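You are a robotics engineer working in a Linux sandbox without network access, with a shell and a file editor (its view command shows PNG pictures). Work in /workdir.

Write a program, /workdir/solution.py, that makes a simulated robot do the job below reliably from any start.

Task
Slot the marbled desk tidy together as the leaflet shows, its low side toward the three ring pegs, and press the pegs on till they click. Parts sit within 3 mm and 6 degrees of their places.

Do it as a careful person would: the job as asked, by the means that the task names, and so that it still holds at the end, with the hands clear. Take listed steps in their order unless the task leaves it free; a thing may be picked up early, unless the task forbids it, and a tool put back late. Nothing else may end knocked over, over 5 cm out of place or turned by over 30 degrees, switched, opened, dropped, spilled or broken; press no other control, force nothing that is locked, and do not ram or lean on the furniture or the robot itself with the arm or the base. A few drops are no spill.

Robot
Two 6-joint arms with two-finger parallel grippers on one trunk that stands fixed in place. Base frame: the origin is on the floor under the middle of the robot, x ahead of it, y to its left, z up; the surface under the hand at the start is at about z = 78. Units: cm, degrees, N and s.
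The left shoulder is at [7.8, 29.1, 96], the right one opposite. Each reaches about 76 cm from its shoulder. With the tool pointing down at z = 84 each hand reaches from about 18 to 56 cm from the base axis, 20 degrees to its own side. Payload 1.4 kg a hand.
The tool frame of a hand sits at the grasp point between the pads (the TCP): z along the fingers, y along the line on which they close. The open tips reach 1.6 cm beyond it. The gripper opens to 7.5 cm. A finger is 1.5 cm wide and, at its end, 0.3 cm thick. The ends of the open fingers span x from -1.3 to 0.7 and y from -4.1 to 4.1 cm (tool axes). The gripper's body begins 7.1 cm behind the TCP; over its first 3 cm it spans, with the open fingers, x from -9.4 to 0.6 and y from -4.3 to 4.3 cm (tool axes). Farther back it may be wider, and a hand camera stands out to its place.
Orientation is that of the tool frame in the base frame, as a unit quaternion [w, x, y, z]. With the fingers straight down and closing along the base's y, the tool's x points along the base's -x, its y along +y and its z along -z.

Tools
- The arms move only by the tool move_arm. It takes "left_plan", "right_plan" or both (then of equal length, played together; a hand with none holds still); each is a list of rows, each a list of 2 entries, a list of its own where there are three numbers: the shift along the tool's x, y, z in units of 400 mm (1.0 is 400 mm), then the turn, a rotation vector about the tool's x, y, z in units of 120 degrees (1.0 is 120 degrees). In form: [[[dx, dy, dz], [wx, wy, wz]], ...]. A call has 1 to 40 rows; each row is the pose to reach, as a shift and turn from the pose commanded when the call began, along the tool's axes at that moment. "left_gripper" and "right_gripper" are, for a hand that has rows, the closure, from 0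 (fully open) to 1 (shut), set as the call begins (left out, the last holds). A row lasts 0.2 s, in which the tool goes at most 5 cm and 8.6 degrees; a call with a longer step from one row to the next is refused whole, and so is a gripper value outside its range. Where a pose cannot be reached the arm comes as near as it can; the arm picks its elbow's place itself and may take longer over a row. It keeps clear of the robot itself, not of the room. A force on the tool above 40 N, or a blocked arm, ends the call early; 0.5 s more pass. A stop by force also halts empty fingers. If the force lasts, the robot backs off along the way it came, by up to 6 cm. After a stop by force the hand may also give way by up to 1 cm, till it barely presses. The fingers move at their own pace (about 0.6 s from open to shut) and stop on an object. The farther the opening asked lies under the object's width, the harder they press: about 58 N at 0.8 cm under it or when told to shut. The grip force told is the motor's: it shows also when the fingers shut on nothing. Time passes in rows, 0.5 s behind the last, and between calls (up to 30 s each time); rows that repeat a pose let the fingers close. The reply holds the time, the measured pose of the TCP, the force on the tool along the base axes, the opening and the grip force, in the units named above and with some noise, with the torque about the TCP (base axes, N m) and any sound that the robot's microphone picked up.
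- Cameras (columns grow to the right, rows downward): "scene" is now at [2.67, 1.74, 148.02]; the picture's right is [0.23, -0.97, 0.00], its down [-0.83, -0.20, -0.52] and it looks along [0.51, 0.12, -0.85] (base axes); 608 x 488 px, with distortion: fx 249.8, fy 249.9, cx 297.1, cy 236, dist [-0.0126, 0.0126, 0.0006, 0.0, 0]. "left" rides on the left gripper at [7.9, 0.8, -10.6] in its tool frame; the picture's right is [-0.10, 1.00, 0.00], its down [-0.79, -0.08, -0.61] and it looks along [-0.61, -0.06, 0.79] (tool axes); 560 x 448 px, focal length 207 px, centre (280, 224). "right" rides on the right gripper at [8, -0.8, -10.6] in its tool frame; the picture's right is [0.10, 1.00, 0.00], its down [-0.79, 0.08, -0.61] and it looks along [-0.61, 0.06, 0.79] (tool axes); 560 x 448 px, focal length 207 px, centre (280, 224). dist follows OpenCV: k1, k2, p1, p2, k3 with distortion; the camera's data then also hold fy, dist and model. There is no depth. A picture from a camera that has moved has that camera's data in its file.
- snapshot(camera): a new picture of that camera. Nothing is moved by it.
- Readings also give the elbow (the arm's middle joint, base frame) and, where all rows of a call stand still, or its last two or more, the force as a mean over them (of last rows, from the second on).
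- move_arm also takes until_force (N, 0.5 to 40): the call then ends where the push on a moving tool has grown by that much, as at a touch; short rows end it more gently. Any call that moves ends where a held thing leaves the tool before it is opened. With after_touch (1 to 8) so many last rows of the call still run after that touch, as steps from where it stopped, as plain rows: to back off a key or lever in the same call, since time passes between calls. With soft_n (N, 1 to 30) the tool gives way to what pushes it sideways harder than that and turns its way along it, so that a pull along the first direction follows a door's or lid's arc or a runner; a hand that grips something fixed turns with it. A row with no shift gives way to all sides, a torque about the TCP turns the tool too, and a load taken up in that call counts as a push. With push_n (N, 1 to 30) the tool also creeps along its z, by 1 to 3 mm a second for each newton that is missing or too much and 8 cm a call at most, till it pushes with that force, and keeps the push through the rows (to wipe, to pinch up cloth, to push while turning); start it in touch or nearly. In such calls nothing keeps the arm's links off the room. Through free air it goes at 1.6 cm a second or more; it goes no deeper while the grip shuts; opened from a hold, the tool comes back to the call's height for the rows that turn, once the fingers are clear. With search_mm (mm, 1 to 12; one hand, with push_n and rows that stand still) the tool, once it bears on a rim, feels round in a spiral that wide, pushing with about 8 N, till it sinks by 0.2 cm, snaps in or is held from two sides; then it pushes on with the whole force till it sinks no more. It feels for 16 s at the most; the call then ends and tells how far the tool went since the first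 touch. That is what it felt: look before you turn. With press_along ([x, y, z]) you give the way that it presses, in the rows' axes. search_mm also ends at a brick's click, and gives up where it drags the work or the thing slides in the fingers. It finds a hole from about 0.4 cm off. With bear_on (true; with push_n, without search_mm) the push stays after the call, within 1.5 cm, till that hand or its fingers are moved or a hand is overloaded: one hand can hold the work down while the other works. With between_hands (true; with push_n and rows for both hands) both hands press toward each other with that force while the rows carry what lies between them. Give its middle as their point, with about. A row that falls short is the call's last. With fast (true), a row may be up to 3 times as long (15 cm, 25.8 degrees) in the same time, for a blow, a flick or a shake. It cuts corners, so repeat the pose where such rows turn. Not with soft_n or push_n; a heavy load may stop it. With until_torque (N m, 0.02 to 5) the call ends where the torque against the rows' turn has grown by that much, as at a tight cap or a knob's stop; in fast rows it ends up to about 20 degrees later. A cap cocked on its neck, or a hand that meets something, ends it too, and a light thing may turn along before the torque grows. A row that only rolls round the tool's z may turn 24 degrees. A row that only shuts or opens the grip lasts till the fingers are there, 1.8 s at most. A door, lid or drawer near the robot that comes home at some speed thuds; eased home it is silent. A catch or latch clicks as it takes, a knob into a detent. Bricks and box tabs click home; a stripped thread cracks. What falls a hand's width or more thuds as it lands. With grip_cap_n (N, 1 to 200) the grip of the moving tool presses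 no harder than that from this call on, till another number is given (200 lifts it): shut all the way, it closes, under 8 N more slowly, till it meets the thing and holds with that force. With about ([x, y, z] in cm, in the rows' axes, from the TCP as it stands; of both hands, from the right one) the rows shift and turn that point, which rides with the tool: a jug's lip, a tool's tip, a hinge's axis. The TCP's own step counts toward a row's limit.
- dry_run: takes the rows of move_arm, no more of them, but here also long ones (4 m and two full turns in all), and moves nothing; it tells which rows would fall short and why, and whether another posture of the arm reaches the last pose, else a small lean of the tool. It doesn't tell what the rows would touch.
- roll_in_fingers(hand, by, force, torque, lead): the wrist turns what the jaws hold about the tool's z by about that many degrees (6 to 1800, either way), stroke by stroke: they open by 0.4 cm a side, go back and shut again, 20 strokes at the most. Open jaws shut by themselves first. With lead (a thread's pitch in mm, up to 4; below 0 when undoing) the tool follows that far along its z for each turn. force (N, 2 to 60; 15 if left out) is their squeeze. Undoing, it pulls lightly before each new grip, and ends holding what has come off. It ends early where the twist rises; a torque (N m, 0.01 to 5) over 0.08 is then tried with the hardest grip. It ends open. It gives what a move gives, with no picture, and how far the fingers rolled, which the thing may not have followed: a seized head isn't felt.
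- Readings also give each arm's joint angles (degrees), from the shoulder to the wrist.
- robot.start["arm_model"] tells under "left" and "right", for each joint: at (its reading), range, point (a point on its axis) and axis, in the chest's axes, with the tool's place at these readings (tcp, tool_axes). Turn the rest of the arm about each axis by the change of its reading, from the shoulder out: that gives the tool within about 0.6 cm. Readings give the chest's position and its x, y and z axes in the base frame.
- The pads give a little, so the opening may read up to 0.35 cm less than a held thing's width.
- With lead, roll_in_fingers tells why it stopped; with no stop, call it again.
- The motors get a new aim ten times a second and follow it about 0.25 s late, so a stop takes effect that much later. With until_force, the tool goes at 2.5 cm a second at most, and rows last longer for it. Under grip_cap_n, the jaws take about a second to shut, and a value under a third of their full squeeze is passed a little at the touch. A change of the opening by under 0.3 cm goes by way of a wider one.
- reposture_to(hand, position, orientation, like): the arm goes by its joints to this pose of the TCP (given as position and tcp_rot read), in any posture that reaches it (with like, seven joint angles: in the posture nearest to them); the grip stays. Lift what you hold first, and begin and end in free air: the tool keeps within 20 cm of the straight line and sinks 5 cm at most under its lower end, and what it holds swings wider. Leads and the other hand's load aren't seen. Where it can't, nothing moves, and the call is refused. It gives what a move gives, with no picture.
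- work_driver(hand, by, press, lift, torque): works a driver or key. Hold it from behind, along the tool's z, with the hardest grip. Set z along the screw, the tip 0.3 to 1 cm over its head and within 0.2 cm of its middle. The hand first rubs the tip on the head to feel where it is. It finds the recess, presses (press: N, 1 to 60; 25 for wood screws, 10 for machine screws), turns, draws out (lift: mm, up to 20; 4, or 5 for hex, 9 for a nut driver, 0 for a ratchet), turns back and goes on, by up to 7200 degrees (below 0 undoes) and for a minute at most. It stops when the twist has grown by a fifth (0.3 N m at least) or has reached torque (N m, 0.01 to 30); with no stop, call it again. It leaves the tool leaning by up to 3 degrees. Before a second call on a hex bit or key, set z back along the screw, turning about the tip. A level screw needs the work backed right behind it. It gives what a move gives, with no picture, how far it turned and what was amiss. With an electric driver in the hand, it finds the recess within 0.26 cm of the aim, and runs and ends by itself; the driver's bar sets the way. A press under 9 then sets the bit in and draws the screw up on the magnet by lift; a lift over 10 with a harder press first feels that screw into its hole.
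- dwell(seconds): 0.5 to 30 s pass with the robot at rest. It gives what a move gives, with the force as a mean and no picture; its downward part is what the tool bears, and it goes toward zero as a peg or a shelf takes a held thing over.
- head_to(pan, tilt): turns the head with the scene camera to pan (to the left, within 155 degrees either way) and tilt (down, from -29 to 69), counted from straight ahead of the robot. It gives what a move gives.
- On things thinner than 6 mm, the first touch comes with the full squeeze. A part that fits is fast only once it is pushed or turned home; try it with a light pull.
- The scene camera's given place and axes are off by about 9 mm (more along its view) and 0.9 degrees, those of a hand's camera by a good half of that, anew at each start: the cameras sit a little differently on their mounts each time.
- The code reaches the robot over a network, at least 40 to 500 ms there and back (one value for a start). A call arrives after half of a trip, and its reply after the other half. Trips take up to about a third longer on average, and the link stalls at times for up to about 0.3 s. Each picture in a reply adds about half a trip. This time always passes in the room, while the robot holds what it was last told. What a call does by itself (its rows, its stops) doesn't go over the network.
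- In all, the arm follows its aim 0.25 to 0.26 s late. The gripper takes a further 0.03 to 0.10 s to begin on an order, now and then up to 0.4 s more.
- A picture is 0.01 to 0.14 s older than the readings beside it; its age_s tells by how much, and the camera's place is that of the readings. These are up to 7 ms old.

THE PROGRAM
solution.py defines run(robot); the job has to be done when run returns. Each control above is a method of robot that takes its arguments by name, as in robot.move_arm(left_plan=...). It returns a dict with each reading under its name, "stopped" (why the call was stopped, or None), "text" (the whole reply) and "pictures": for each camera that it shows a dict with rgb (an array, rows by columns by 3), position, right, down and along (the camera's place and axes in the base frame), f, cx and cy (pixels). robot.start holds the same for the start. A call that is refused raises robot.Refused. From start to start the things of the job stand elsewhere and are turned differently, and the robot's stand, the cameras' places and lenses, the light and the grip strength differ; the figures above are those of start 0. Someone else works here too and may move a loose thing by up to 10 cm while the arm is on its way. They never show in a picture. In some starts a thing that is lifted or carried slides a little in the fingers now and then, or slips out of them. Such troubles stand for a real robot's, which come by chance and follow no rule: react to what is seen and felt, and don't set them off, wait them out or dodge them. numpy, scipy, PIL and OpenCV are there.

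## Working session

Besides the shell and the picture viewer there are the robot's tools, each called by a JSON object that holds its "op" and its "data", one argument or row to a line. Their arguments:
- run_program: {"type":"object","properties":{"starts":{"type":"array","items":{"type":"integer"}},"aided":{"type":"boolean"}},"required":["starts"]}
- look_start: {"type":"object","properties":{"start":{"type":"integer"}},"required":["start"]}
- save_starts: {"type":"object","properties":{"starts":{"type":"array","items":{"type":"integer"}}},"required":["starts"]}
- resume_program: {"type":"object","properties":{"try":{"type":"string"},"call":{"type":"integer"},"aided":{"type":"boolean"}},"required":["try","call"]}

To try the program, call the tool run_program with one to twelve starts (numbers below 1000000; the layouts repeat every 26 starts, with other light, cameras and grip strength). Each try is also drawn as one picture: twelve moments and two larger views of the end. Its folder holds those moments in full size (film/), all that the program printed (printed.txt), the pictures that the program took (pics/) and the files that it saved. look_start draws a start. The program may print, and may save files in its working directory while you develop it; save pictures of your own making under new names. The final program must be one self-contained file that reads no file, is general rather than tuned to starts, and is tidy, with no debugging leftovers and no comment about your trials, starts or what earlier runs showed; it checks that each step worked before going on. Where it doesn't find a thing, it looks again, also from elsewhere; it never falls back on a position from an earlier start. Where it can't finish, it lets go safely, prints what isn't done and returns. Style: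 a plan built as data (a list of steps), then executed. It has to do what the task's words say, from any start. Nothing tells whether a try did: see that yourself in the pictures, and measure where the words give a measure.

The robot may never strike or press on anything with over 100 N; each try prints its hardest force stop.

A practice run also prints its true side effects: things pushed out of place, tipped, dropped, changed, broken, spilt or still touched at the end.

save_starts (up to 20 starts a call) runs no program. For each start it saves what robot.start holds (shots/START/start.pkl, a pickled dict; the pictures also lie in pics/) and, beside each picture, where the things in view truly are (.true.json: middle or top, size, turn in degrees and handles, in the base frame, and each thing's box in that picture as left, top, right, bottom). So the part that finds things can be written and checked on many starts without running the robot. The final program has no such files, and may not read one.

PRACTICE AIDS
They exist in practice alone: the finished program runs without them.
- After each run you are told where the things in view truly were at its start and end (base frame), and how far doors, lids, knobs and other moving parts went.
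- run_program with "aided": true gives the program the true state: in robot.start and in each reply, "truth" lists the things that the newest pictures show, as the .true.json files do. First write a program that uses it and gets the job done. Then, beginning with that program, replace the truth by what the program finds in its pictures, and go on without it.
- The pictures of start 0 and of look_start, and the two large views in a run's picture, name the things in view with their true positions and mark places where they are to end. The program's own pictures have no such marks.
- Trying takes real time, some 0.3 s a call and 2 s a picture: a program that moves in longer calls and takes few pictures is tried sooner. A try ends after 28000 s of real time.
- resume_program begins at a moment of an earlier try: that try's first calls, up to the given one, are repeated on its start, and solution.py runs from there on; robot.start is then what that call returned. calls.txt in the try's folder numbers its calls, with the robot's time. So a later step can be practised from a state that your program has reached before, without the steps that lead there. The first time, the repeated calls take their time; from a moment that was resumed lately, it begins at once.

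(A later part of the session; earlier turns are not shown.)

```bash
cd /workdir && cat dev/p5_*.py dev/p6_*.py
```

```text
# ---------------------------------------------------------------- where things are

TABLE = 78.0
PACKED = (("teal", 0), ("blue", 0), ("teal", 0), ("pink", 0), ("teal", 180), ("yellow", 0), ("teal", 0))
# How far off a thing's pose may be: three shifts and three turns, in its own axes.
SPOTTED = spread(3, 3, 0, 0, 0, 10)
GUESSED = spread(0.5, 0.5, 0.05, 0.2, 0.2, 3)
NUDGED = spread(0.25, 0.25, 0.02, 0.1, 0.1, 1.0)
SLOTTED = spread(0.1, 0.05, 0.03, 0.7, 0.2, 0.3)
SEATED = spread(0.03, 0.03, 0.01, 0.5, 0.1, 0.2)
TIPPED = spread(0, 0, 0, 2, 0, 0)
FIT_FLOOR = spread(0.015, 0.015, 0.015, 0.04, 0.04, 0.04)


def own_axes(frame, doubt):
    about = adjoint(pose(rotation=frame[:3, :3].T))
    return about @ doubt @ about.T


class Thing:
    """Its place is counted from what it is on: a hand, another thing, or else the robot's base."""

    def __init__(self, name, shape, colour=None):
        self.name, self.shape, self.colour = name, shape, colour
        self.on = self.place = self.index = None

    @property
    def known(self):
        return self.place is not None and (not isinstance(self.on, Thing) or self.on.known)

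    @property
    def frame(self):
        if self.on is None:
            return self.place
        return (self.on.tool if isinstance(self.on, Arm) else self.on.frame) @ self.place


class World:
    """A Kalman filter over the errors of the arms and of the head's camera, and the places of the things."""

    def __init__(self, robot):
        self.robot = robot
        self.rack, self.base = Thing("rack", rack_shape()), Thing("base", base_shape(GROOVE_Y, STUD_X))
        self.panels = [Thing(colour + " panel", panel_shape(colour), colour) for colour, _ in PACKED]
        self.pegs = [Thing(colour + " peg", peg_shape(colour), colour) for colour in ("orange", "purple", "orange")]
        self.things = [self.rack, self.base] + self.panels + self.pegs
        sizes = np.r_[ERROR_SIZES, ERROR_SIZES, 0.8, 0.8, 1.2, 0.8, 0.8, 0.8]
        self.errors, count = np.zeros(len(sizes)), len(ERROR_SIZES)
        self.covariance = spread(*sizes, *np.zeros(6 * len(self.things)))
        self.index = {"left": np.arange(count), "right": count + np.arange(count), "scene": 2 * count + np.arange(6)}
        self.arms = {"left": Arm(robot, "left", self.errors[:count]),
                     "right": Arm(robot, "right", self.errors[count:2 * count])}
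        for number, thing in enumerate(self.things):
            thing.index = len(sizes) + 6 * number + np.arange(6)
        for panel, (_, yaw), y in zip(self.panels, PACKED, RACK_Y):
            self.put(panel, self.rack, flat(0, y, 0, yaw), SLOTTED)

    def parts_on(self, thing):
        return [part for part in self.things if part.on is thing]

    def loose_on(self, thing):
        """The long panels on the base, which may tip in their grooves till a cross panel locks them."""
        parts = self.parts_on(thing)
        return parts if thing is self.base and all(part.colour in GROOVE_Y for part in parts) else []

    def body(self, thing):
        return [(thing.shape, np.eye(4))] + [(part.shape, part.place) for part in self.parts_on(thing)]

    def loosen(self, thing, by=NUDGED):
        self.covariance[np.ix_(thing.index, thing.index)] += by

    def bend(self, arm):
        """Allows for an arm that gives way, more than it reads, to what it touches."""
        local = self.index[arm.side][LOCAL]
        self.covariance[local, local] += (2 * LOCAL_SIZES) ** 2

    def put(self, thing, on, place, doubt):
        """Starts afresh with a thing."""
        thing.on, thing.place = on, place
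        self.covariance[thing.index] = self.covariance[:, thing.index] = 0
        self.loosen(thing, doubt)

    def picture(self, camera, data=None):
        """Takes a picture. The part of an arm's error that follows no rule fades as the hand moves on."""
        picture = Picture(data or self.robot.snapshot(camera=camera)["pictures"][camera])
        picture.name, picture.told, arm = camera, picture.camera, self.arms.get(camera)
        if arm:
            arm.take_reading(picture.told @ inv(arm.told_mount))
            hide_gripper(picture, arm.mount, arm.opening)
            moved, arm.looked_from = six_of(inv(arm.looked_from) @ arm.reading), arm.reading
            kept = 0.9 * np.exp(-np.linalg.norm(moved / (12, 12, 12, 30, 30, 30)))
            local = self.index[camera][LOCAL]
            self.errors[local] *= kept
            self.covariance[local] *= kept
            self.covariance[:, local] *= kept
            self.covariance[local, local] += (1 - kept ** 2) * LOCAL_SIZES ** 2
        self.camera(picture)
        return picture

    def rates(self, thing):
        """The steps of a thing or a tool, in its own axes, per unit of each part of the filter's state."""
        rates = np.zeros((6, len(self.covariance)))
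        if isinstance(thing, Arm):
            rates[:, self.index[thing.side]] = thing.truly(thing.joints)[2]
        elif thing is not None:
            rates = adjoint(inv(thing.place)) @ self.rates(thing.on)
            rates[:, thing.index] = np.eye(6)
        return rates

    def camera(self, picture):
        """Brings the camera's pose in a fresh picture up to date, and returns its rates."""
        arm = self.arms.get(picture.name)
        if arm:
            picture.camera = arm.tool @ arm.mount
            return adjoint(inv(arm.mount)) @ self.rates(arm)
        picture.camera = picture.told @ step(self.errors[self.index["scene"]])
        return np.eye(len(self.covariance))[self.index["scene"]]

    def expect(self, picture, thing):
        """A thing's pose in the camera, and the rates and the covariance of it and of the leans of its loose parts."""
        by_camera = self.camera(picture)
        frame = inv(picture.camera) @ thing.frame
        by_leans = np.eye(len(self.covariance))[[part.index[3] for part in self.loose_on(thing)]]
        rates = np.vstack([self.rates(thing) - adjoint(inv(frame)) @ by_camera, by_leans])
        eye = inv(frame)[:3, 3]
        depth = np.r_[unit(eye) * 0.04 * np.clip(np.linalg.norm(eye) - 25, 0, 20), 0, 0, 0]     # is seen poorly from afar
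        doubt = rates @ self.covariance @ rates.T
        doubt[:6, :6] += FIT_FLOOR + np.outer(depth, depth)
        return frame, rates, doubt

    def others(self, picture, thing):
        """The parts that may hide the thing, with their poses in the camera."""
        seen = inv(picture.camera)
        return ([(other.shape, seen @ other.frame) for other in self.things if other.known and thing not in (other, other.on)]
                + [(gripper_shape(arm.opening), seen @ arm.tool) for arm in self.arms.values() if arm.side != picture.name])

    def measure(self, picture, thing):
        """Fits a thing near its expected place; changes nothing."""
        guess, _, doubt = self.expect(picture, thing)
        return search(picture, self.body(thing), guess, doubt, self.others(picture, thing))

    def accept(self, picture, thing, found):
        done = np.zeros(len(self.covariance))
        for _ in range(3):
            guess, rates, doubt = self.expect(picture, thing)
            gain = self.covariance @ rates.T @ np.linalg.inv(doubt)
            change = gain @ np.r_[six_of(inv(guess) @ found.frame) + rates[:6] @ done, found.tipped] - done
            self.errors += change[:len(self.errors)]
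            for each in self.things:
                if each.place is not None:
                    each.place = each.place @ step(change[each.index])
            done += change
        self.covariance -= gain @ (doubt - np.linalg.inv(found.information + np.linalg.inv(doubt))) @ gain.T
        self.covariance = (self.covariance + self.covariance.T) / 2
        self.camera(picture)

    def see(self, picture, thing, share=0.5, count=40, moved=0.0):
        """Measures a thing that may have moved by so much; tells whether it was there."""
        saved = self.covariance.copy()
        self.loosen(thing, moved)
        found = self.measure(picture, thing)
        guess, _, doubt = self.expect(picture, thing)
        surprise = six_of(inv(guess) @ found.frame)
        if thing.on is None and surprise @ np.linalg.solve(doubt[:6, :6], surprise) > 12:
            note("SURPRISE", surprise)
            self.loosen(thing, own_axes(thing.place, GUESSED))
            found = self.measure(picture, thing)
        seen = found.share >= share and found.count >= count
        note("see", picture.name, thing.name, "%.2f" % found.share, found.count, six_of(inv(self.expect(picture, thing)[0]) @ found.frame), *([found.tipped, "leans", np.array([turn_of(inv(groove_seat(p.colour)) @ p.place)[0] for p in self.loose_on(thing)]) + found.tipped] if len(found.tipped) else []))
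        overlay(picture, found, thing.name)
        if seen:
            self.accept(picture, thing, found)
        else:
            self.covariance = saved
        return seen

    def reconsider(self, picture, thing, places):
        """Moves a part to one of these places on its stand, if it fits the picture clearly better there."""
        places, scores = [thing.place] + places, []
        for thing.place in places:
            scores.append(self.measure(picture, thing).score)
        scores[0] = 1.5 * scores[0] + 10
        thing.place = places[np.argmax(scores)]
        if np.argmax(scores): note("RECONSIDER", picture.name, thing.name, np.array(scores), six_of(inv(places[0]) @ thing.place))

    def trials(self, picture, thing, places, doubt):
        """Fits a loose thing at each of these places, with a doubt in the base's axes; changes nothing."""
        saved, fits = (thing.on, thing.place, self.covariance.copy()), []
        for place in places:
            self.put(thing, None, place, own_axes(place, doubt))
            fits.append(self.measure(picture, thing))
        thing.on, thing.place, self.covariance = saved
        return fits

    def choose(self, picture, thing, places, doubt, share, count):
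        """Tells whether a loose thing is at one of these places, and notes it."""
        tries = list(zip(self.trials(picture, thing, places, doubt), places))
        found, place = max(tries, key=lambda t: t[0].score)
        note("choose", picture.name, thing.name, [("%.2f" % f.share, f.count) for f, w in tries], place[:3, 3], yaw_of(place))
        overlay(picture, found, thing.name)
        if found.share < share or found.count < count:
            return False
        self.put(thing, None, place, own_axes(place, doubt + SPOTTED))
        self.accept(picture, thing, found)
        return True

    def sweep(self, picture, thing, height, middle, reach, yaws, share):
        """Tries the rack or the base all over a piece of the table, at these yaws; tells whether it is there."""
        self.camera(picture)
        seen, scores, sixes = inv(picture.camera), [], []
        pitch = 0.75
        blur = 1.2 if picture.name == "scene" else 2.0
        for some in np.array_split(yaws, max(1, len(yaws) // 6)):
            typical = seen @ flat(*middle, TABLE + height, np.mean(some))
            outline = Outline(picture, self.body(thing), typical, spacing=picture.f[0] * 2.5 / max(typical[2, 3], 15), clip=False)
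            sixes.append(grid(middle[0] + span(reach[0], pitch), middle[1] + span(reach[1], pitch), [TABLE + height], [0], [0], some))
            scores.append(match(picture, outline, seen @ steps(sixes[-1]), blur))
        sixes = np.vstack(sixes)
        best = best_few(np.concatenate(scores), sixes, 6, (2, 2, 1, 1, 1, 12))
        return self.choose(picture, thing, steps(sixes[best]), GUESSED, share, 60)

    def clearance(self, tool, opening, *spared):
        """How far a hand with that pose keeps from the table and from all known things but the spared ones."""
        points = apply(tool, hand_points(opening))
        least = points[:, 2].min() - TABLE
        for thing in self.things:
            if thing.known and thing not in spared and not isinstance(thing.on, Arm):
                planes = np.array(thing.shape.blocks)
                outside = apply(inv(thing.frame), points) @ planes[..., :3].reshape(-1, 3).T - planes[..., 3].ravel()
                least = min(least, outside.reshape(len(points), -1, 6).max(2).min() - 0.3 * (thing in self.pegs))
        return least


# ---------------------------------------------------------------- looking and getting about

TRAVEL = 92.0                                 # an empty hand passes over all panels at this height
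WATCH = 101.0                                 # the height of a camera that watches the other hand
APART = 12.5                                  # its hand keeps that far from the other one
ROOM = 6.0                                    # degrees that a planned pose keeps from the joints' limits


def groove_seat(colour):
    return flat(0, GROOVE_Y[colour], -GROOVE_DEPTH, 180)


def lifted(frame, by):
    return shift(z=by) @ frame


def tilt_on(part):
    """The tilt of the hand when the part that it holds is upright."""
    return np.arctan2(-part.place[0, 2], -part.place[2, 2]) / RAD


def first(options, trouble):
    """The first of the options; it is a trouble if there is none."""
    for option in options:
        return option
    raise Trouble(trouble)


class Bench:
    """What all steps share: finding things, and moving the hands between them."""

    def __init__(self, robot):
        self.robot, self.world = robot, World(robot)
        self.left, self.right = self.world.arms["left"], self.world.arms["right"]
        self.rack, self.base, self.watcher = self.world.rack, self.world.base, None
        for arm in (self.left, self.right):
            arm.mount = inv(calibrate_mount(Picture(robot.start["pictures"][arm.side]), arm.mount, arm.opening).frame)

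    def home(self):
        """Where the base is worked on: left of the rack, clear of the leaflet."""
        middle = apply(self.rack.frame, (-1, 33.5, 0))
        return np.array([max(middle[0], 41.0), middle[1]])

    def other(self, arm):
        return self.right if arm is self.left else self.left

    def held(self, arm):
        return next(iter(self.world.parts_on(arm)), None)

    def above(self, arm, tool, height=TRAVEL):
        """A pose of that height from which the arm can come straight to the given one, or None."""
        rise = max(0, height - tool[2, 3])
        back, inward = -tool[:3, 2] * (1, 1, 0) / -tool[2, 2], unit((arm.points[0] - tool[:3, 3]) * (1, 1, 0))
        shifts = [back * min(rise, 9)] + [inward * by for by in (0, 4, 8, 12, 16)]
        return next((high for by in shifts if arm.room(high := pose(by + (0, 0, rise)) @ tool) > ROOM), None)

    def rise(self, arm):
        if arm.tool[2, 3] < TRAVEL - 1:
            high = self.above(arm, arm.tool)
            arm.line(arm.tool @ shift(z=-6) if high is None else high)

    def travel(self, arm, target, **options):
        """Takes an empty hand up and over to above the pose."""
        high = self.above(arm, target)
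        if high is None:
            raise Trouble(f"the {arm.side} arm cannot get above its work")
        watcher, self.watcher = self.watcher, None
        if watcher is self.other(arm):
            self.park(watcher)
        self.rise(arm)
        arm.swing(high, **options)

    def park(self, arm, aside=(0, 0)):
        x, y = (29, self.home()[1] - 3) if arm is self.left and self.rack.known else (30, 14 if arm is self.left else -38)
        poses = (hand((x + aside[0], y + aside[1], z), 0, tilt) for z, tilt in ((99, 0), (99, 8), (97, 12), (94, 20)))
        target = first((tool for tool in poses if arm.room(tool) > ROOM + 1), f"the {arm.side} arm cannot get out of the way")
        if np.abs(six_of(inv(arm.tool) @ target)).max() > 4:
            self.travel(arm, target)

    def find_rack(self):
        world = self.world
        for aside in ((0, 0), (-6, 3), (-8, -6)):
            self.park(self.right, aside)
            if aside[0]:
                self.park(self.left, aside)
            picture = world.picture("scene")
            if world.sweep(picture, self.rack, BOARD_HEIGHT, (45, -8), (18, 28), span(20, 4), 0.45):
                return
        raise Trouble("the rack is not to be seen")

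    def find_base(self):
        world = self.world
        for aside in (None, (0, 0), (-4, -12), (4, -6)):
            if aside:
                self.park(self.left, aside)
            picture = world.picture("left")
            world.see(picture, self.rack, 0.45)
            if world.sweep(picture, self.base, BASE_HEIGHT, self.home() + (3, 2), (17, 17), np.arange(0, 360, 5), 0.58):
                return
        raise Trouble("the base is not to be seen")

    def survey(self):
        """Makes sure of where the rack and the base are."""
        for thing, find in ((self.rack, self.find_rack), (self.base, self.find_base)):
            if not thing.known:
                find()

    def mind_leans(self, picture):
        """Any jolt may tip the loose panels in their grooves, a little or all the way."""
        for panel in self.world.loose_on(self.base):
            seat = groove_seat(panel.colour)
            now = turn_of(inv(seat) @ panel.place)[0]
            self.world.loosen(panel, TIPPED)
            self.world.reconsider(picture, panel, [seat @ spin(x=lean) for lean in (-LEAN, 0, LEAN) if abs(lean - now) > LEAN / 2])

    def look(self, arm, thing):
        """Measures the rack or the base in a new picture."""
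        for _ in range(2):
            picture = self.world.picture(arm.side)
            if thing is self.base:
                self.mind_leans(picture)
            if self.world.see(picture, thing, 0.38, 25) or self.world.see(picture, thing, 0.45, 25, GUESSED):
                return picture
        thing.place = None
        raise Trouble(f"the {thing.name} is not where it was")

    def watch(self, arm, frame):
        """Sets an idle hand's camera before the face of a panel that has this pose."""
        aim, views = frame[:3, 3], []
        for aside, distance, tilt in grid(span(45, 15), (29, 32, 35, 39, 44), (45, 35)):
            tool = hand((0, 0, 0), arm.bearing(aim) + aside, tilt)
            way = unit(tool[:3, 2] * (1, 1, 0))
            eye = np.array([*(aim - distance * way)[:2], WATCH])
            tool = pose(eye - tool[:3, :3] @ arm.mount[:3, 3]) @ tool
            crowding = max(0, APART - abs((tool[:3, 3] - aim) @ frame[:3, 1]))
            if eye[0] > 17 and np.linalg.norm(eye[:2] - arm.points[0, :2]) > 16:
                views.append((min(abs(way @ frame[:3, 1]), 0.85) / (distance + abs(aside) / 30 + 2 * crowding), tool))
        view = first((tool for _, tool in sorted(views, key=lambda view: -view[0]) if arm.room(tool) > ROOM),
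                     f"the {arm.side} camera cannot get a view")
        self.watcher = arm
        if np.abs(six_of(inv(arm.tool) @ view)).max() > 5:
            self.rise(arm)
            arm.swing(view, opening=FULL_OPENING)

    def close(self, arm, width, asked=0.0):
        """Closes the fingers, and makes sure that they hold something of that width."""
        arm.grip(asked)
        if not width - 0.35 < arm.opening < width + 0.15:
            arm.grip(asked)
        note("gripped", arm.opening, arm.squeeze, arm.force)
        if not width - 0.35 < arm.opening < width + 0.15:
            raise Trouble(f"the {arm.side} hand closed to {arm.opening} cm, not on what it was meant to hold")

    def withdraw(self, arm):
        """Brings a hand up from wherever it is."""
        if arm.tool[2, 3] < TRAVEL - 1:
            high = lifted(arm.tool, 3)
            arm.line(high if arm.room(high) > 0 else arm.tool @ shift(z=-3), pace=0.7)
            self.rise(arm)

    def recover(self):
        """Brings the hands up, after a step has gone wrong; a hand keeps its part if it still has it."""
        for arm in (self.left, self.right):
            part = self.held(arm)
            if part:
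                arm.grip(0)
                if arm.opening < (0.2 if part in self.world.panels else 1.3):
                    note("LOST", part.name)
                    part.on = part.place = None
            elif arm.squeeze > 5 and arm.opening > 0.2:
                arm.grip(arm.opening + 0.6)
            self.withdraw(arm)
```

```bash
cd /workdir && cat dev/p7_*.py
```

```text
# ---------------------------------------------------------------- the base and the panels

CLEAR = (92.0, 90.7, 89.3)                    # heights of a carried panel's lower edge, over all panels; the safest first
PANEL_OPENING, LEAN_OPENING = 2.2, 3.6
LAND = 4.2 - SLOT                             # between two grooves
TILTS, USABLE_TILTS = (25, 30, 35, 40, 45), (-5, 54)
GRASPED = spread(0.15, 0.05, 0.1, 0.4, 0.5, 0.4)
SLID = spread(0.7, 0.01, 0.7, 0.05, 6, 0.05)  # how far a panel may have moved between the pads
SET_DOWN = spread(0.15, 0.03, 0.2, 4, 1.5, 0.2)
SHELVED = spread(0.6, 0.03, 0.1, 2, 0.7, 0.3)


def holds_of(panel, flipped):
    """Ways to hold a panel by its upper edge, the handiest first; flipped, the fingers point to its -x."""
    way, heading = (-1, 180) if flipped else (1, 0)
    if panel.colour == "teal":
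        x, depth = (-2.15, 0.2) if flipped else (-2.45, 0.4)
        return [hand((x, 0, HEIGHT["teal"] + x * CROSS_SLOPE - depth), heading, tilt) for tilt in TILTS]
    return [hand((way * x, 0, HEIGHT[panel.colour] - 0.9), heading, tilt) for x in (0.2, -2.0) for tilt in TILTS]


def half_of(panel):
    return CROSS_HALF if panel.colour == "teal" else LONG_HALF


def on_corner(panel, pitch):
    """A panel's pose, counted from its level one, when it is tipped by so much over a lower corner."""
    corner = shift(np.sign(pitch) * half_of(panel))
    return corner @ spin(y=pitch) @ inv(corner)


class Panels(Bench):
    def long_panel(self, colour):
        return next(panel for panel in self.world.panels if panel.colour == colour)

    def flipped(self, panel):
        """Whether a panel's +x points toward the robot."""
        return panel.frame[:2, 0] @ (panel.frame[:2, 3] - self.left.points[0, :2]) < 0

    def mark_base(self):
        """Leaves those grooves and studs out of the base's shape that parts cover."""
        taken = [peg.place[0, 3] for peg in self.world.pegs if peg.on is self.base]
        self.base.shape = base_shape([colour for colour in GROOVE_Y if self.long_panel(colour).on is not self.base],
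                                     [x for x in STUD_X if all(abs(x - other) > 1 for other in taken)])

    def sits(self, panel, seat):
        """Whether a panel stands all the way down in that seat; if so, the seat tells its pose best."""
        if panel.on is not self.base:
            return False
        x, y, z, lean, pitch, yaw = six_of(inv(seat) @ panel.place)
        highest_end = z + abs(pitch) * RAD * half_of(panel)
        if max(abs(x), abs(y), abs(yaw) / 4) > 0.35 or not -0.6 < highest_end < 0.38:
            return False
        play = LEAN * (panel in self.world.loose_on(self.base))
        self.world.put(panel, self.base, seat @ spin(x=np.clip(lean, -play, play)), SEATED)
        return True

    def leaning(self, by):
        """The loose panels that lean by more than that."""
        return [panel for panel in self.world.loose_on(self.base) if panel.place[2, 2] < np.cos(by * RAD)]

    def done(self, panel, seat):
        """Whether an earlier attempt has left a panel in its seat; one that leans there is set upright."""
        self.survey()
        if panel.on is self.base:
            if self.watcher is not self.right:
                self.travel(self.left, hand((*panel.frame[:2, 3], 98), self.left.bearing(self.home()), 25))
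                self.watch(self.right, panel.frame)
            self.inspect(panel)
            for _ in range(3):
                if self.sits(panel, seat) and panel in self.leaning(2.7):
                    self.straighten(panel, seat)
        return self.sits(panel, seat)

    def straighten(self, panel, seat):
        """Brings a leaning panel upright between fingers that do not quite close."""
        arm = self.left
        self.put_away(arm)
        hold = self.hold_for(arm, panel, [self.base.frame @ seat])
        if hold is None:
            raise Trouble(f"the {panel.name} is out of reach")
        self.reach_round(arm, self.base, seat @ hold, LEAN_OPENING)
        self.watch(self.right, panel.frame)
        self.let_go(arm, panel, self.base, seat)

    def base_way(self, turned):
        """The base's poses as it is slid to its working place and turned there by so many degrees."""
        start = self.base.frame
        there = pose((*self.home(), start[2, 3]), start[:3, :3])
        return [start] + [there @ spin(z=part * turned) for part in (0, 0.25, 0.5, 0.75, 1)]

    def turn_due(self, facing):
        """How far the base has to turn for its high side to point that many degrees left of the arm's own direction."""
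        return wrap(self.left.bearing(self.home()) + facing - 90 - yaw_of(self.base.frame))

    def astray(self, facing, distance, angle):
        return abs(self.turn_due(facing)) > angle or np.linalg.norm(self.base.frame[:2, 3] - self.home()) > distance

    def turn_base(self, facing):
        """Slides the base to its working place and turns it there."""
        arm, world, yellow = self.left, self.world, self.long_panel("yellow")
        if yellow.on is self.base:
            holds = [yellow.place @ hand((0, 0, HEIGHT["yellow"] - depth), heading, tilt) @ shift(x=0.2)
                     for depth, tilt, heading in grid([0.6, 0.1], [10, 20, 30], [0, 180])]
            holds = [hold for hold in holds if world.clearance(self.base.frame @ hold, PANEL_OPENING, yellow) > 0.2]
        else:
            lands = [-0.9] if world.parts_on(self.base) else [-0.9, 3.3]
            holds = [hand((0, y, -0.5), heading, tilt) @ shift(z=-TIP) for tilt, y, heading in grid([0, 15, 30], lands, [0, 180])]
        for _ in range(5):
            if not self.astray(facing, 3, 8):
                return
            due = self.turn_due(facing)
            turned, hold = first(((turned, hold) for turned in (due, due - 360 * np.sign(due), due / 2, 0) for hold in holds
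                                  if abs(turned) < 200 and arm.room(lifted(self.base.frame @ hold, 3), *straight(
                                      [frame @ hold for frame in self.base_way(turned)], 8)) > ROOM), "the base is out of reach")
            note("turn", due, turned)
            self.park(self.right)
            if yellow.on is self.base:
                self.close_on(arm, yellow, inv(yellow.place) @ hold)
            else:
                self.grip_base(hold)
            world.loosen(self.base)
            self.look(arm, self.base)
            held = inv(self.base.frame) @ arm.tool
            try:
                arm.trace([frame @ held for frame in straight(self.base_way(turned), 1.2)])
            finally:
                now = arm.tool @ inv(held)
                world.put(self.base, None, flat(*now[:2, 3], TABLE + BASE_HEIGHT, yaw_of(now)), GUESSED)
            note("turned", arm.opening, arm.squeeze, arm.force)
            arm.grip(PANEL_OPENING if yellow.on is self.base else LAND + 0.3)
            arm.line(lifted(arm.tool, 3))
            self.look(arm, self.base)
        raise Trouble("the base does not follow the hand")

    def grip_base(self, hold):
        """Sets the fingertips into two grooves and closes them on the land between."""
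        arm, aim = self.left, 0.0
        over = lambda height: lifted(self.base.frame @ hold @ shift(y=aim), height)
        self.travel(arm, over(3), opening=LAND + 0.3)
        for height in (3, 1.2):
            self.look(arm, self.base)
            arm.line(over(height))
        self.look(arm, self.base)
        for _ in range(6):
            arm.settle(over(0.75), (0.3, 0.08, 0.2), 2)
            arm.line(over(0), pace=0.2)
            self.touched(arm, self.base)
            self.look(arm, self.base)
            miss = six_of(inv(self.base.frame @ hold) @ arm.tool)
            note("GROOVES", aim, miss, arm.force, arm.opening)
            if miss[2] > -0.25:
                return self.close(arm, LAND, LAND - 0.6)
            aim = np.clip(aim - 0.6 * miss[1], -0.2, 0.2)
            arm.line(over(1.2), pace=0.5)
            self.touched(arm, self.base)
            self.look(arm, self.base)
        raise Trouble("the fingertips do not go into the grooves")

    def reach_round(self, arm, stand, place, opening):
        """Brings the open fingers down on both sides of a panel, to that place on the rack or the base."""
        self.travel(arm, stand.frame @ place, opening=opening)
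        for back, pace in ((3.5, 2.0), (0, 1.0)):
            self.look(arm, stand)
            arm.line(stand.frame @ place @ shift(z=-back), pace=pace)
        self.look(arm, stand)
        arm.settle(stand.frame @ place, (0.15, 0.06, 0.15))

    def close_on(self, arm, panel, hold):
        self.reach_round(arm, panel.on, panel.place @ hold, PANEL_OPENING)
        self.close(arm, THICK)

    def way_out(self, arm, frame, hold, room=1.0):
        """The tool's poses from a panel's place to above all panels, or None."""
        tool = frame @ hold
        back, rises = -unit(tool[:3, 2] * (1, 1, 0)), np.maximum(np.array(CLEAR) - frame[2, 3], 0)
        low = [tool, lifted(tool, min(rises[-1], 2.8))]
        if arm.room(*low) <= room:
            return None
        highs = [pose(back * by + (0, 0, rise)) @ tool for rise in rises for by in (0, 3, 6, 9, 12)]
        return next((low + [high] for least in (max(room, 1.5 * ROOM), room) for high in highs if arm.room(high) > least), None)

    def withdraw(self, arm):
        panel = self.held(arm)
        way = panel in self.world.panels and self.way_out(arm, panel.frame, inv(panel.place))
        if way:
            arm.line(*way[1:], pace=0.7)
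        else:
            super().withdraw(arm)

    def hold_for(self, arm, panel, frames):
        """A hold with which the arm reaches a panel at all of these poses and above them, or None."""
        return next((hold for room in (2.5 * ROOM, ROOM) for hold in holds_of(panel, self.flipped(panel))
                     if all(self.way_out(arm, frame, hold, room) for frame in frames)), None)

    def pick(self, arm, panel, hold):
        self.park(self.other(arm))
        self.close_on(arm, panel, hold)
        self.world.loosen(panel.on)
        self.look(arm, panel.on)
        frame = panel.frame
        held = inv(frame) @ arm.tool
        hold = hand(held[:3, 3] * (1, 0, 1), 180 * self.flipped(panel), np.arcsin(-held[2, 0]) / RAD)
        self.world.put(panel, arm, inv(hold), GRASPED)
        self.mark_base()
        way = self.way_out(arm, frame, hold)
        if not way:
            raise Trouble(f"the {panel.name} cannot be lifted clear")
        arm.line(way[1], pace=1.0)
        arm.line(way[2])

    def gauge(self, arm, panel, stand):
        """Measures a held panel against the rack or the base: face on from the other hand, edge on from its own.

        Tells whether its face was seen.
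        """
        world = self.world
        near, side = self.look(arm, stand), self.look(self.other(arm), stand)
        if arm.opening < 0.2:
            raise Trouble(f"the {panel.name} has slipped out")
        about = adjoint(shift(*inv(panel.place)[:3, 3]))
        seen = world.see(side, panel, 0.55, 20, about @ SLID @ about.T)
        world.see(near, panel, 0.3, 20)
        return seen

    def touched(self, arm, stand):
        """Allows for what a touch may have done."""
        self.world.loosen(stand)
        self.world.bend(arm)

    def let_go(self, arm, panel, stand, place):
        """Opens the hand on a panel that has been put in its place, and looks how it stands there."""
        self.world.put(panel, stand, place, SLOTTED)
        self.mark_base()
        self.touched(arm, stand)
        for opening in (THICK + 0.35, PANEL_OPENING):
            arm.grip(opening)
        arm.line(lifted(arm.tool, 2.5), pace=1.0)
        self.rise(arm)
        self.inspect(panel)
        note("INSPECT", panel.name, six_of(inv(place) @ panel.place))

    def inspect(self, panel):
        """Measures how a panel stands, from both hands."""
        pictures = [self.look(arm, panel.on) for arm in (self.left, self.right)]
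        self.world.loosen(panel, SET_DOWN if panel.on is self.base else SHELVED)
        measured = [self.world.see(picture, panel, 0.55, 20) for picture in pictures]
        if not any(measured) and max(self.world.measure(picture, panel).share for picture in pictures) < 0.35:
            raise Trouble(f"the {panel.name} does not stand where it was put")

    def free_slots(self, panel):
        taken = [part.place[1, 3] for part in self.world.parts_on(self.rack)]
        return [flat(0, y, 0, 180 * self.flipped(panel)) for y in RACK_Y if all(abs(y - other) > 2 for other in taken)]

    def put_away(self, arm):
        if self.held(arm):
            self.shelve(arm, self.held(arm))

    def holds_well(self, panel, seat):
        """Whether the left hand holds a panel so that it can bring it to its seat."""
        return (panel.on is self.left and USABLE_TILTS[0] < tilt_on(panel) < USABLE_TILTS[1]
                and self.way_out(self.left, self.base.frame @ seat, inv(panel.place)))

    def fetch(self, panel, seat, facing):
        """Gets a panel into the left hand and above its seat, with the right hand's camera watching."""
        arm = self.left
        self.put_away(self.right)
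        if self.astray(facing, 4.5, 20) or not self.holds_well(panel, seat):
            self.put_away(arm)
        if not panel.known:
            raise Trouble(f"the {panel.name} is lost")
        if panel.on is self.rack:
            self.turn_base(facing)
            if self.hold_for(arm, panel, [panel.frame, self.base.frame @ seat]) is None:
                self.ferry(panel)
        if panel.on is not arm:
            hold = self.hold_for(arm, panel, [panel.frame, self.base.frame @ seat])
            if hold is None:
                raise Trouble(f"the {panel.name} is out of reach")
            self.pick(arm, panel, hold)
        self.carry(arm, panel, self.base, seat)
        if not self.holds_well(panel, seat):
            raise Trouble(f"the {panel.name} has turned between the fingers")

    def carry(self, arm, panel, stand, place):
        way = self.way_out(arm, stand.frame @ place, inv(panel.place))
        if not way:
            raise Trouble(f"the {panel.name} cannot be brought to its place")
        arm.line(way[2])
        self.watch(self.other(arm), panel.frame)
        seen = self.gauge(arm, panel, stand)
        self.watch(self.other(arm), stand.frame @ place)
        if not seen:
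            arm.line(lifted(arm.tool, CLEAR[-1] - panel.frame[2, 3]), pace=0.7)
            if not self.gauge(arm, panel, stand):
                raise Trouble(f"the {panel.name} is not seen between the fingers")

    def ferry(self, panel):
        """The right hand moves a panel to a slot of the rack that is nearer to the left one."""
        holds = (self.hold_for(self.right, panel, [panel.frame, self.rack.frame @ place]) for place in self.free_slots(panel)
                 if self.hold_for(self.left, panel, [self.rack.frame @ place]) is not None)
        hold = first((hold for hold in holds if hold is not None), f"the {panel.name} is out of reach")
        self.pick(self.right, panel, hold)
        self.shelve(self.right, panel)

    def shelve(self, arm, panel):
        """Stands the panel that a hand holds in the leftmost free slot of the rack that it reaches.

        One that has turned far between the pads lands on a corner, and is turned back in a light grip.
        """
        away = -1 if self.flipped(panel) else 1
        pitches = [by for by in (0, 10, -10, 20, -20, 30, -30) if USABLE_TILTS[0] < tilt_on(panel) - away * by < USABLE_TILTS[1]]
        reaches = lambda place, room: all(self.way_out(arm, self.rack.frame @ place @ spin(y=by), inv(panel.place), room)
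                                          for by in (0, 4 * away))
        slot, pitch = first(((slot, pitch) for pitch in pitches for room in (ROOM, 1) for slot in self.free_slots(panel)
                             if reaches(slot @ on_corner(panel, pitch), room)), "no slot is within reach")
        place = slot @ on_corner(panel, pitch)
        tool = lambda z, dip=0: self.rack.frame @ shift(z=z) @ place @ spin(y=dip * away) @ inv(panel.place)
        miss = lambda: six_of(inv(self.rack.frame @ place) @ panel.frame)
        self.park(self.other(arm))
        self.carry(arm, panel, self.rack, place)
        for _ in range(4):
            arm.line(tool(2.9, 4))
            self.look(arm, self.rack)
            arm.settle(tool(2.55, 4), (0.3, 0.04, 0.2))
            note("HOVER", pitch, miss())
            arm.line(tool(1.8, 4), tool(1.3), pace=0.2)
            self.touched(arm, self.rack)
            self.look(arm, self.rack)
            note("RAILS", miss(), arm.force)
            if miss()[2] < 1.6:
                arm.line(tool(-0.1), pace=0.4)
                note("down", miss(), arm.force)
                if pitch:
                    level = self.rack.frame @ slot @ inv(panel.place)
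                    arm.line(pose(level[:3, 3], arm.tool[:3, :3]), pace=0.3, opening=THICK - 0.1)
                    note("pivot", arm.force, arm.opening, arm.squeeze)
                return self.let_go(arm, panel, self.rack, slot)
        raise Trouble(f"the {panel.name} does not go between the rails")

    def fit_long(self, colour, facing):
        """Sets a long panel's far corner into its groove, slides it to the groove's end and lowers the rest."""
        arm, panel, seat = self.left, self.long_panel(colour), groove_seat(colour)
        miss = lambda: six_of(shift(-LONG_HALF) @ inv(self.base.frame @ seat) @ panel.frame @ shift(LONG_HALF))
        corner = lambda x, z, pitch: (self.base.frame @ seat @ shift(LONG_HALF + x, 0, z) @ spin(y=pitch)
                                      @ shift(-LONG_HALF) @ inv(panel.place))
        if self.done(panel, seat):
            return
        self.fetch(panel, seat, facing)
        for _ in range(5):
            arm.line(corner(-0.5, 1.3, 4))
            self.gauge(arm, panel, self.base)
            for _ in range(4):
                arm.line(corner(-0.5, 0.8, 4))
                if abs(miss()[1]) < 0.04 or arm.force[2] > 12:
                    break
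            note("HOVER", miss())
            arm.line(corner(-0.5, 0, 4), pace=0.2)
            self.touched(arm, self.base)
            self.look(arm, self.base)
            note("CORNER", miss(), arm.force)
            if miss()[2] < 0.3:
                arm.line(corner(0.2, 0, 4), corner(0.3, -0.05, 2), corner(0.35, -0.2, 0), pace=0.15)
                self.touched(arm, self.base)
                self.look(arm, self.base)
                note("DOWN", miss(), arm.force)
                if (np.abs(miss()) < (0.5, 0.2, 0.4, 2, 2, 0.8)).all():
                    self.let_go(arm, panel, self.base, seat)
                    break
            arm.line(lifted(arm.tool, 1.5), pace=0.5)
            self.touched(arm, self.base)
        if not self.sits(panel, seat):
            raise Trouble(f"the {panel.name} does not sit in its groove")

    def fit_cross(self, slot, x, facing):
        """Slides the cross panel from that slot of the rack down the three long ones."""
        arm, panel = self.left, self.world.panels[slot]
        seat = flat(x, GROOVE_Y["yellow"], LONG_SLOT_FLOOR - CROSS_SLOT_DEPTH - GROOVE_DEPTH, 90)
        tool = lambda z: self.base.frame @ seat @ shift(z=z) @ inv(panel.place)
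        miss = lambda: six_of(inv(self.base.frame @ seat) @ panel.frame)
        if self.done(panel, seat):
            return
        loose = self.world.loose_on(self.base) and [self.long_panel(colour) for colour in GROOVE_Y]
        for other in loose:
            self.fit_long(other.colour, facing)
        self.fetch(panel, seat, facing)
        arm.settle(tool(8.7), tries=2)
        self.gauge(arm, panel, self.base)
        if self.leaning(3.8):
            raise Trouble("a long panel has tipped over")
        arm.settle(tool(8.4), (0.15, 0.06, 0.15))
        for height in (7.2, 5.7, 4.2, 2.8, 1.6, -0.15):
            arm.line(tool(height), pace=0.4)
            self.touched(arm, self.base)
            self.look(arm, self.base)
            note("down", height, miss(), arm.force)
            if miss()[2] > max(height, 0) + 0.35 or abs(miss()[4]) > 3:
                raise Trouble(f"the {panel.name} sticks on its way down")
        for other in loose:
            self.world.put(other, self.base, groove_seat(other.colour), SEATED)
        self.let_go(arm, panel, self.base, seat)
        if not self.sits(panel, seat):
            raise Trouble(f"the {panel.name} does not sit in its slots")
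```

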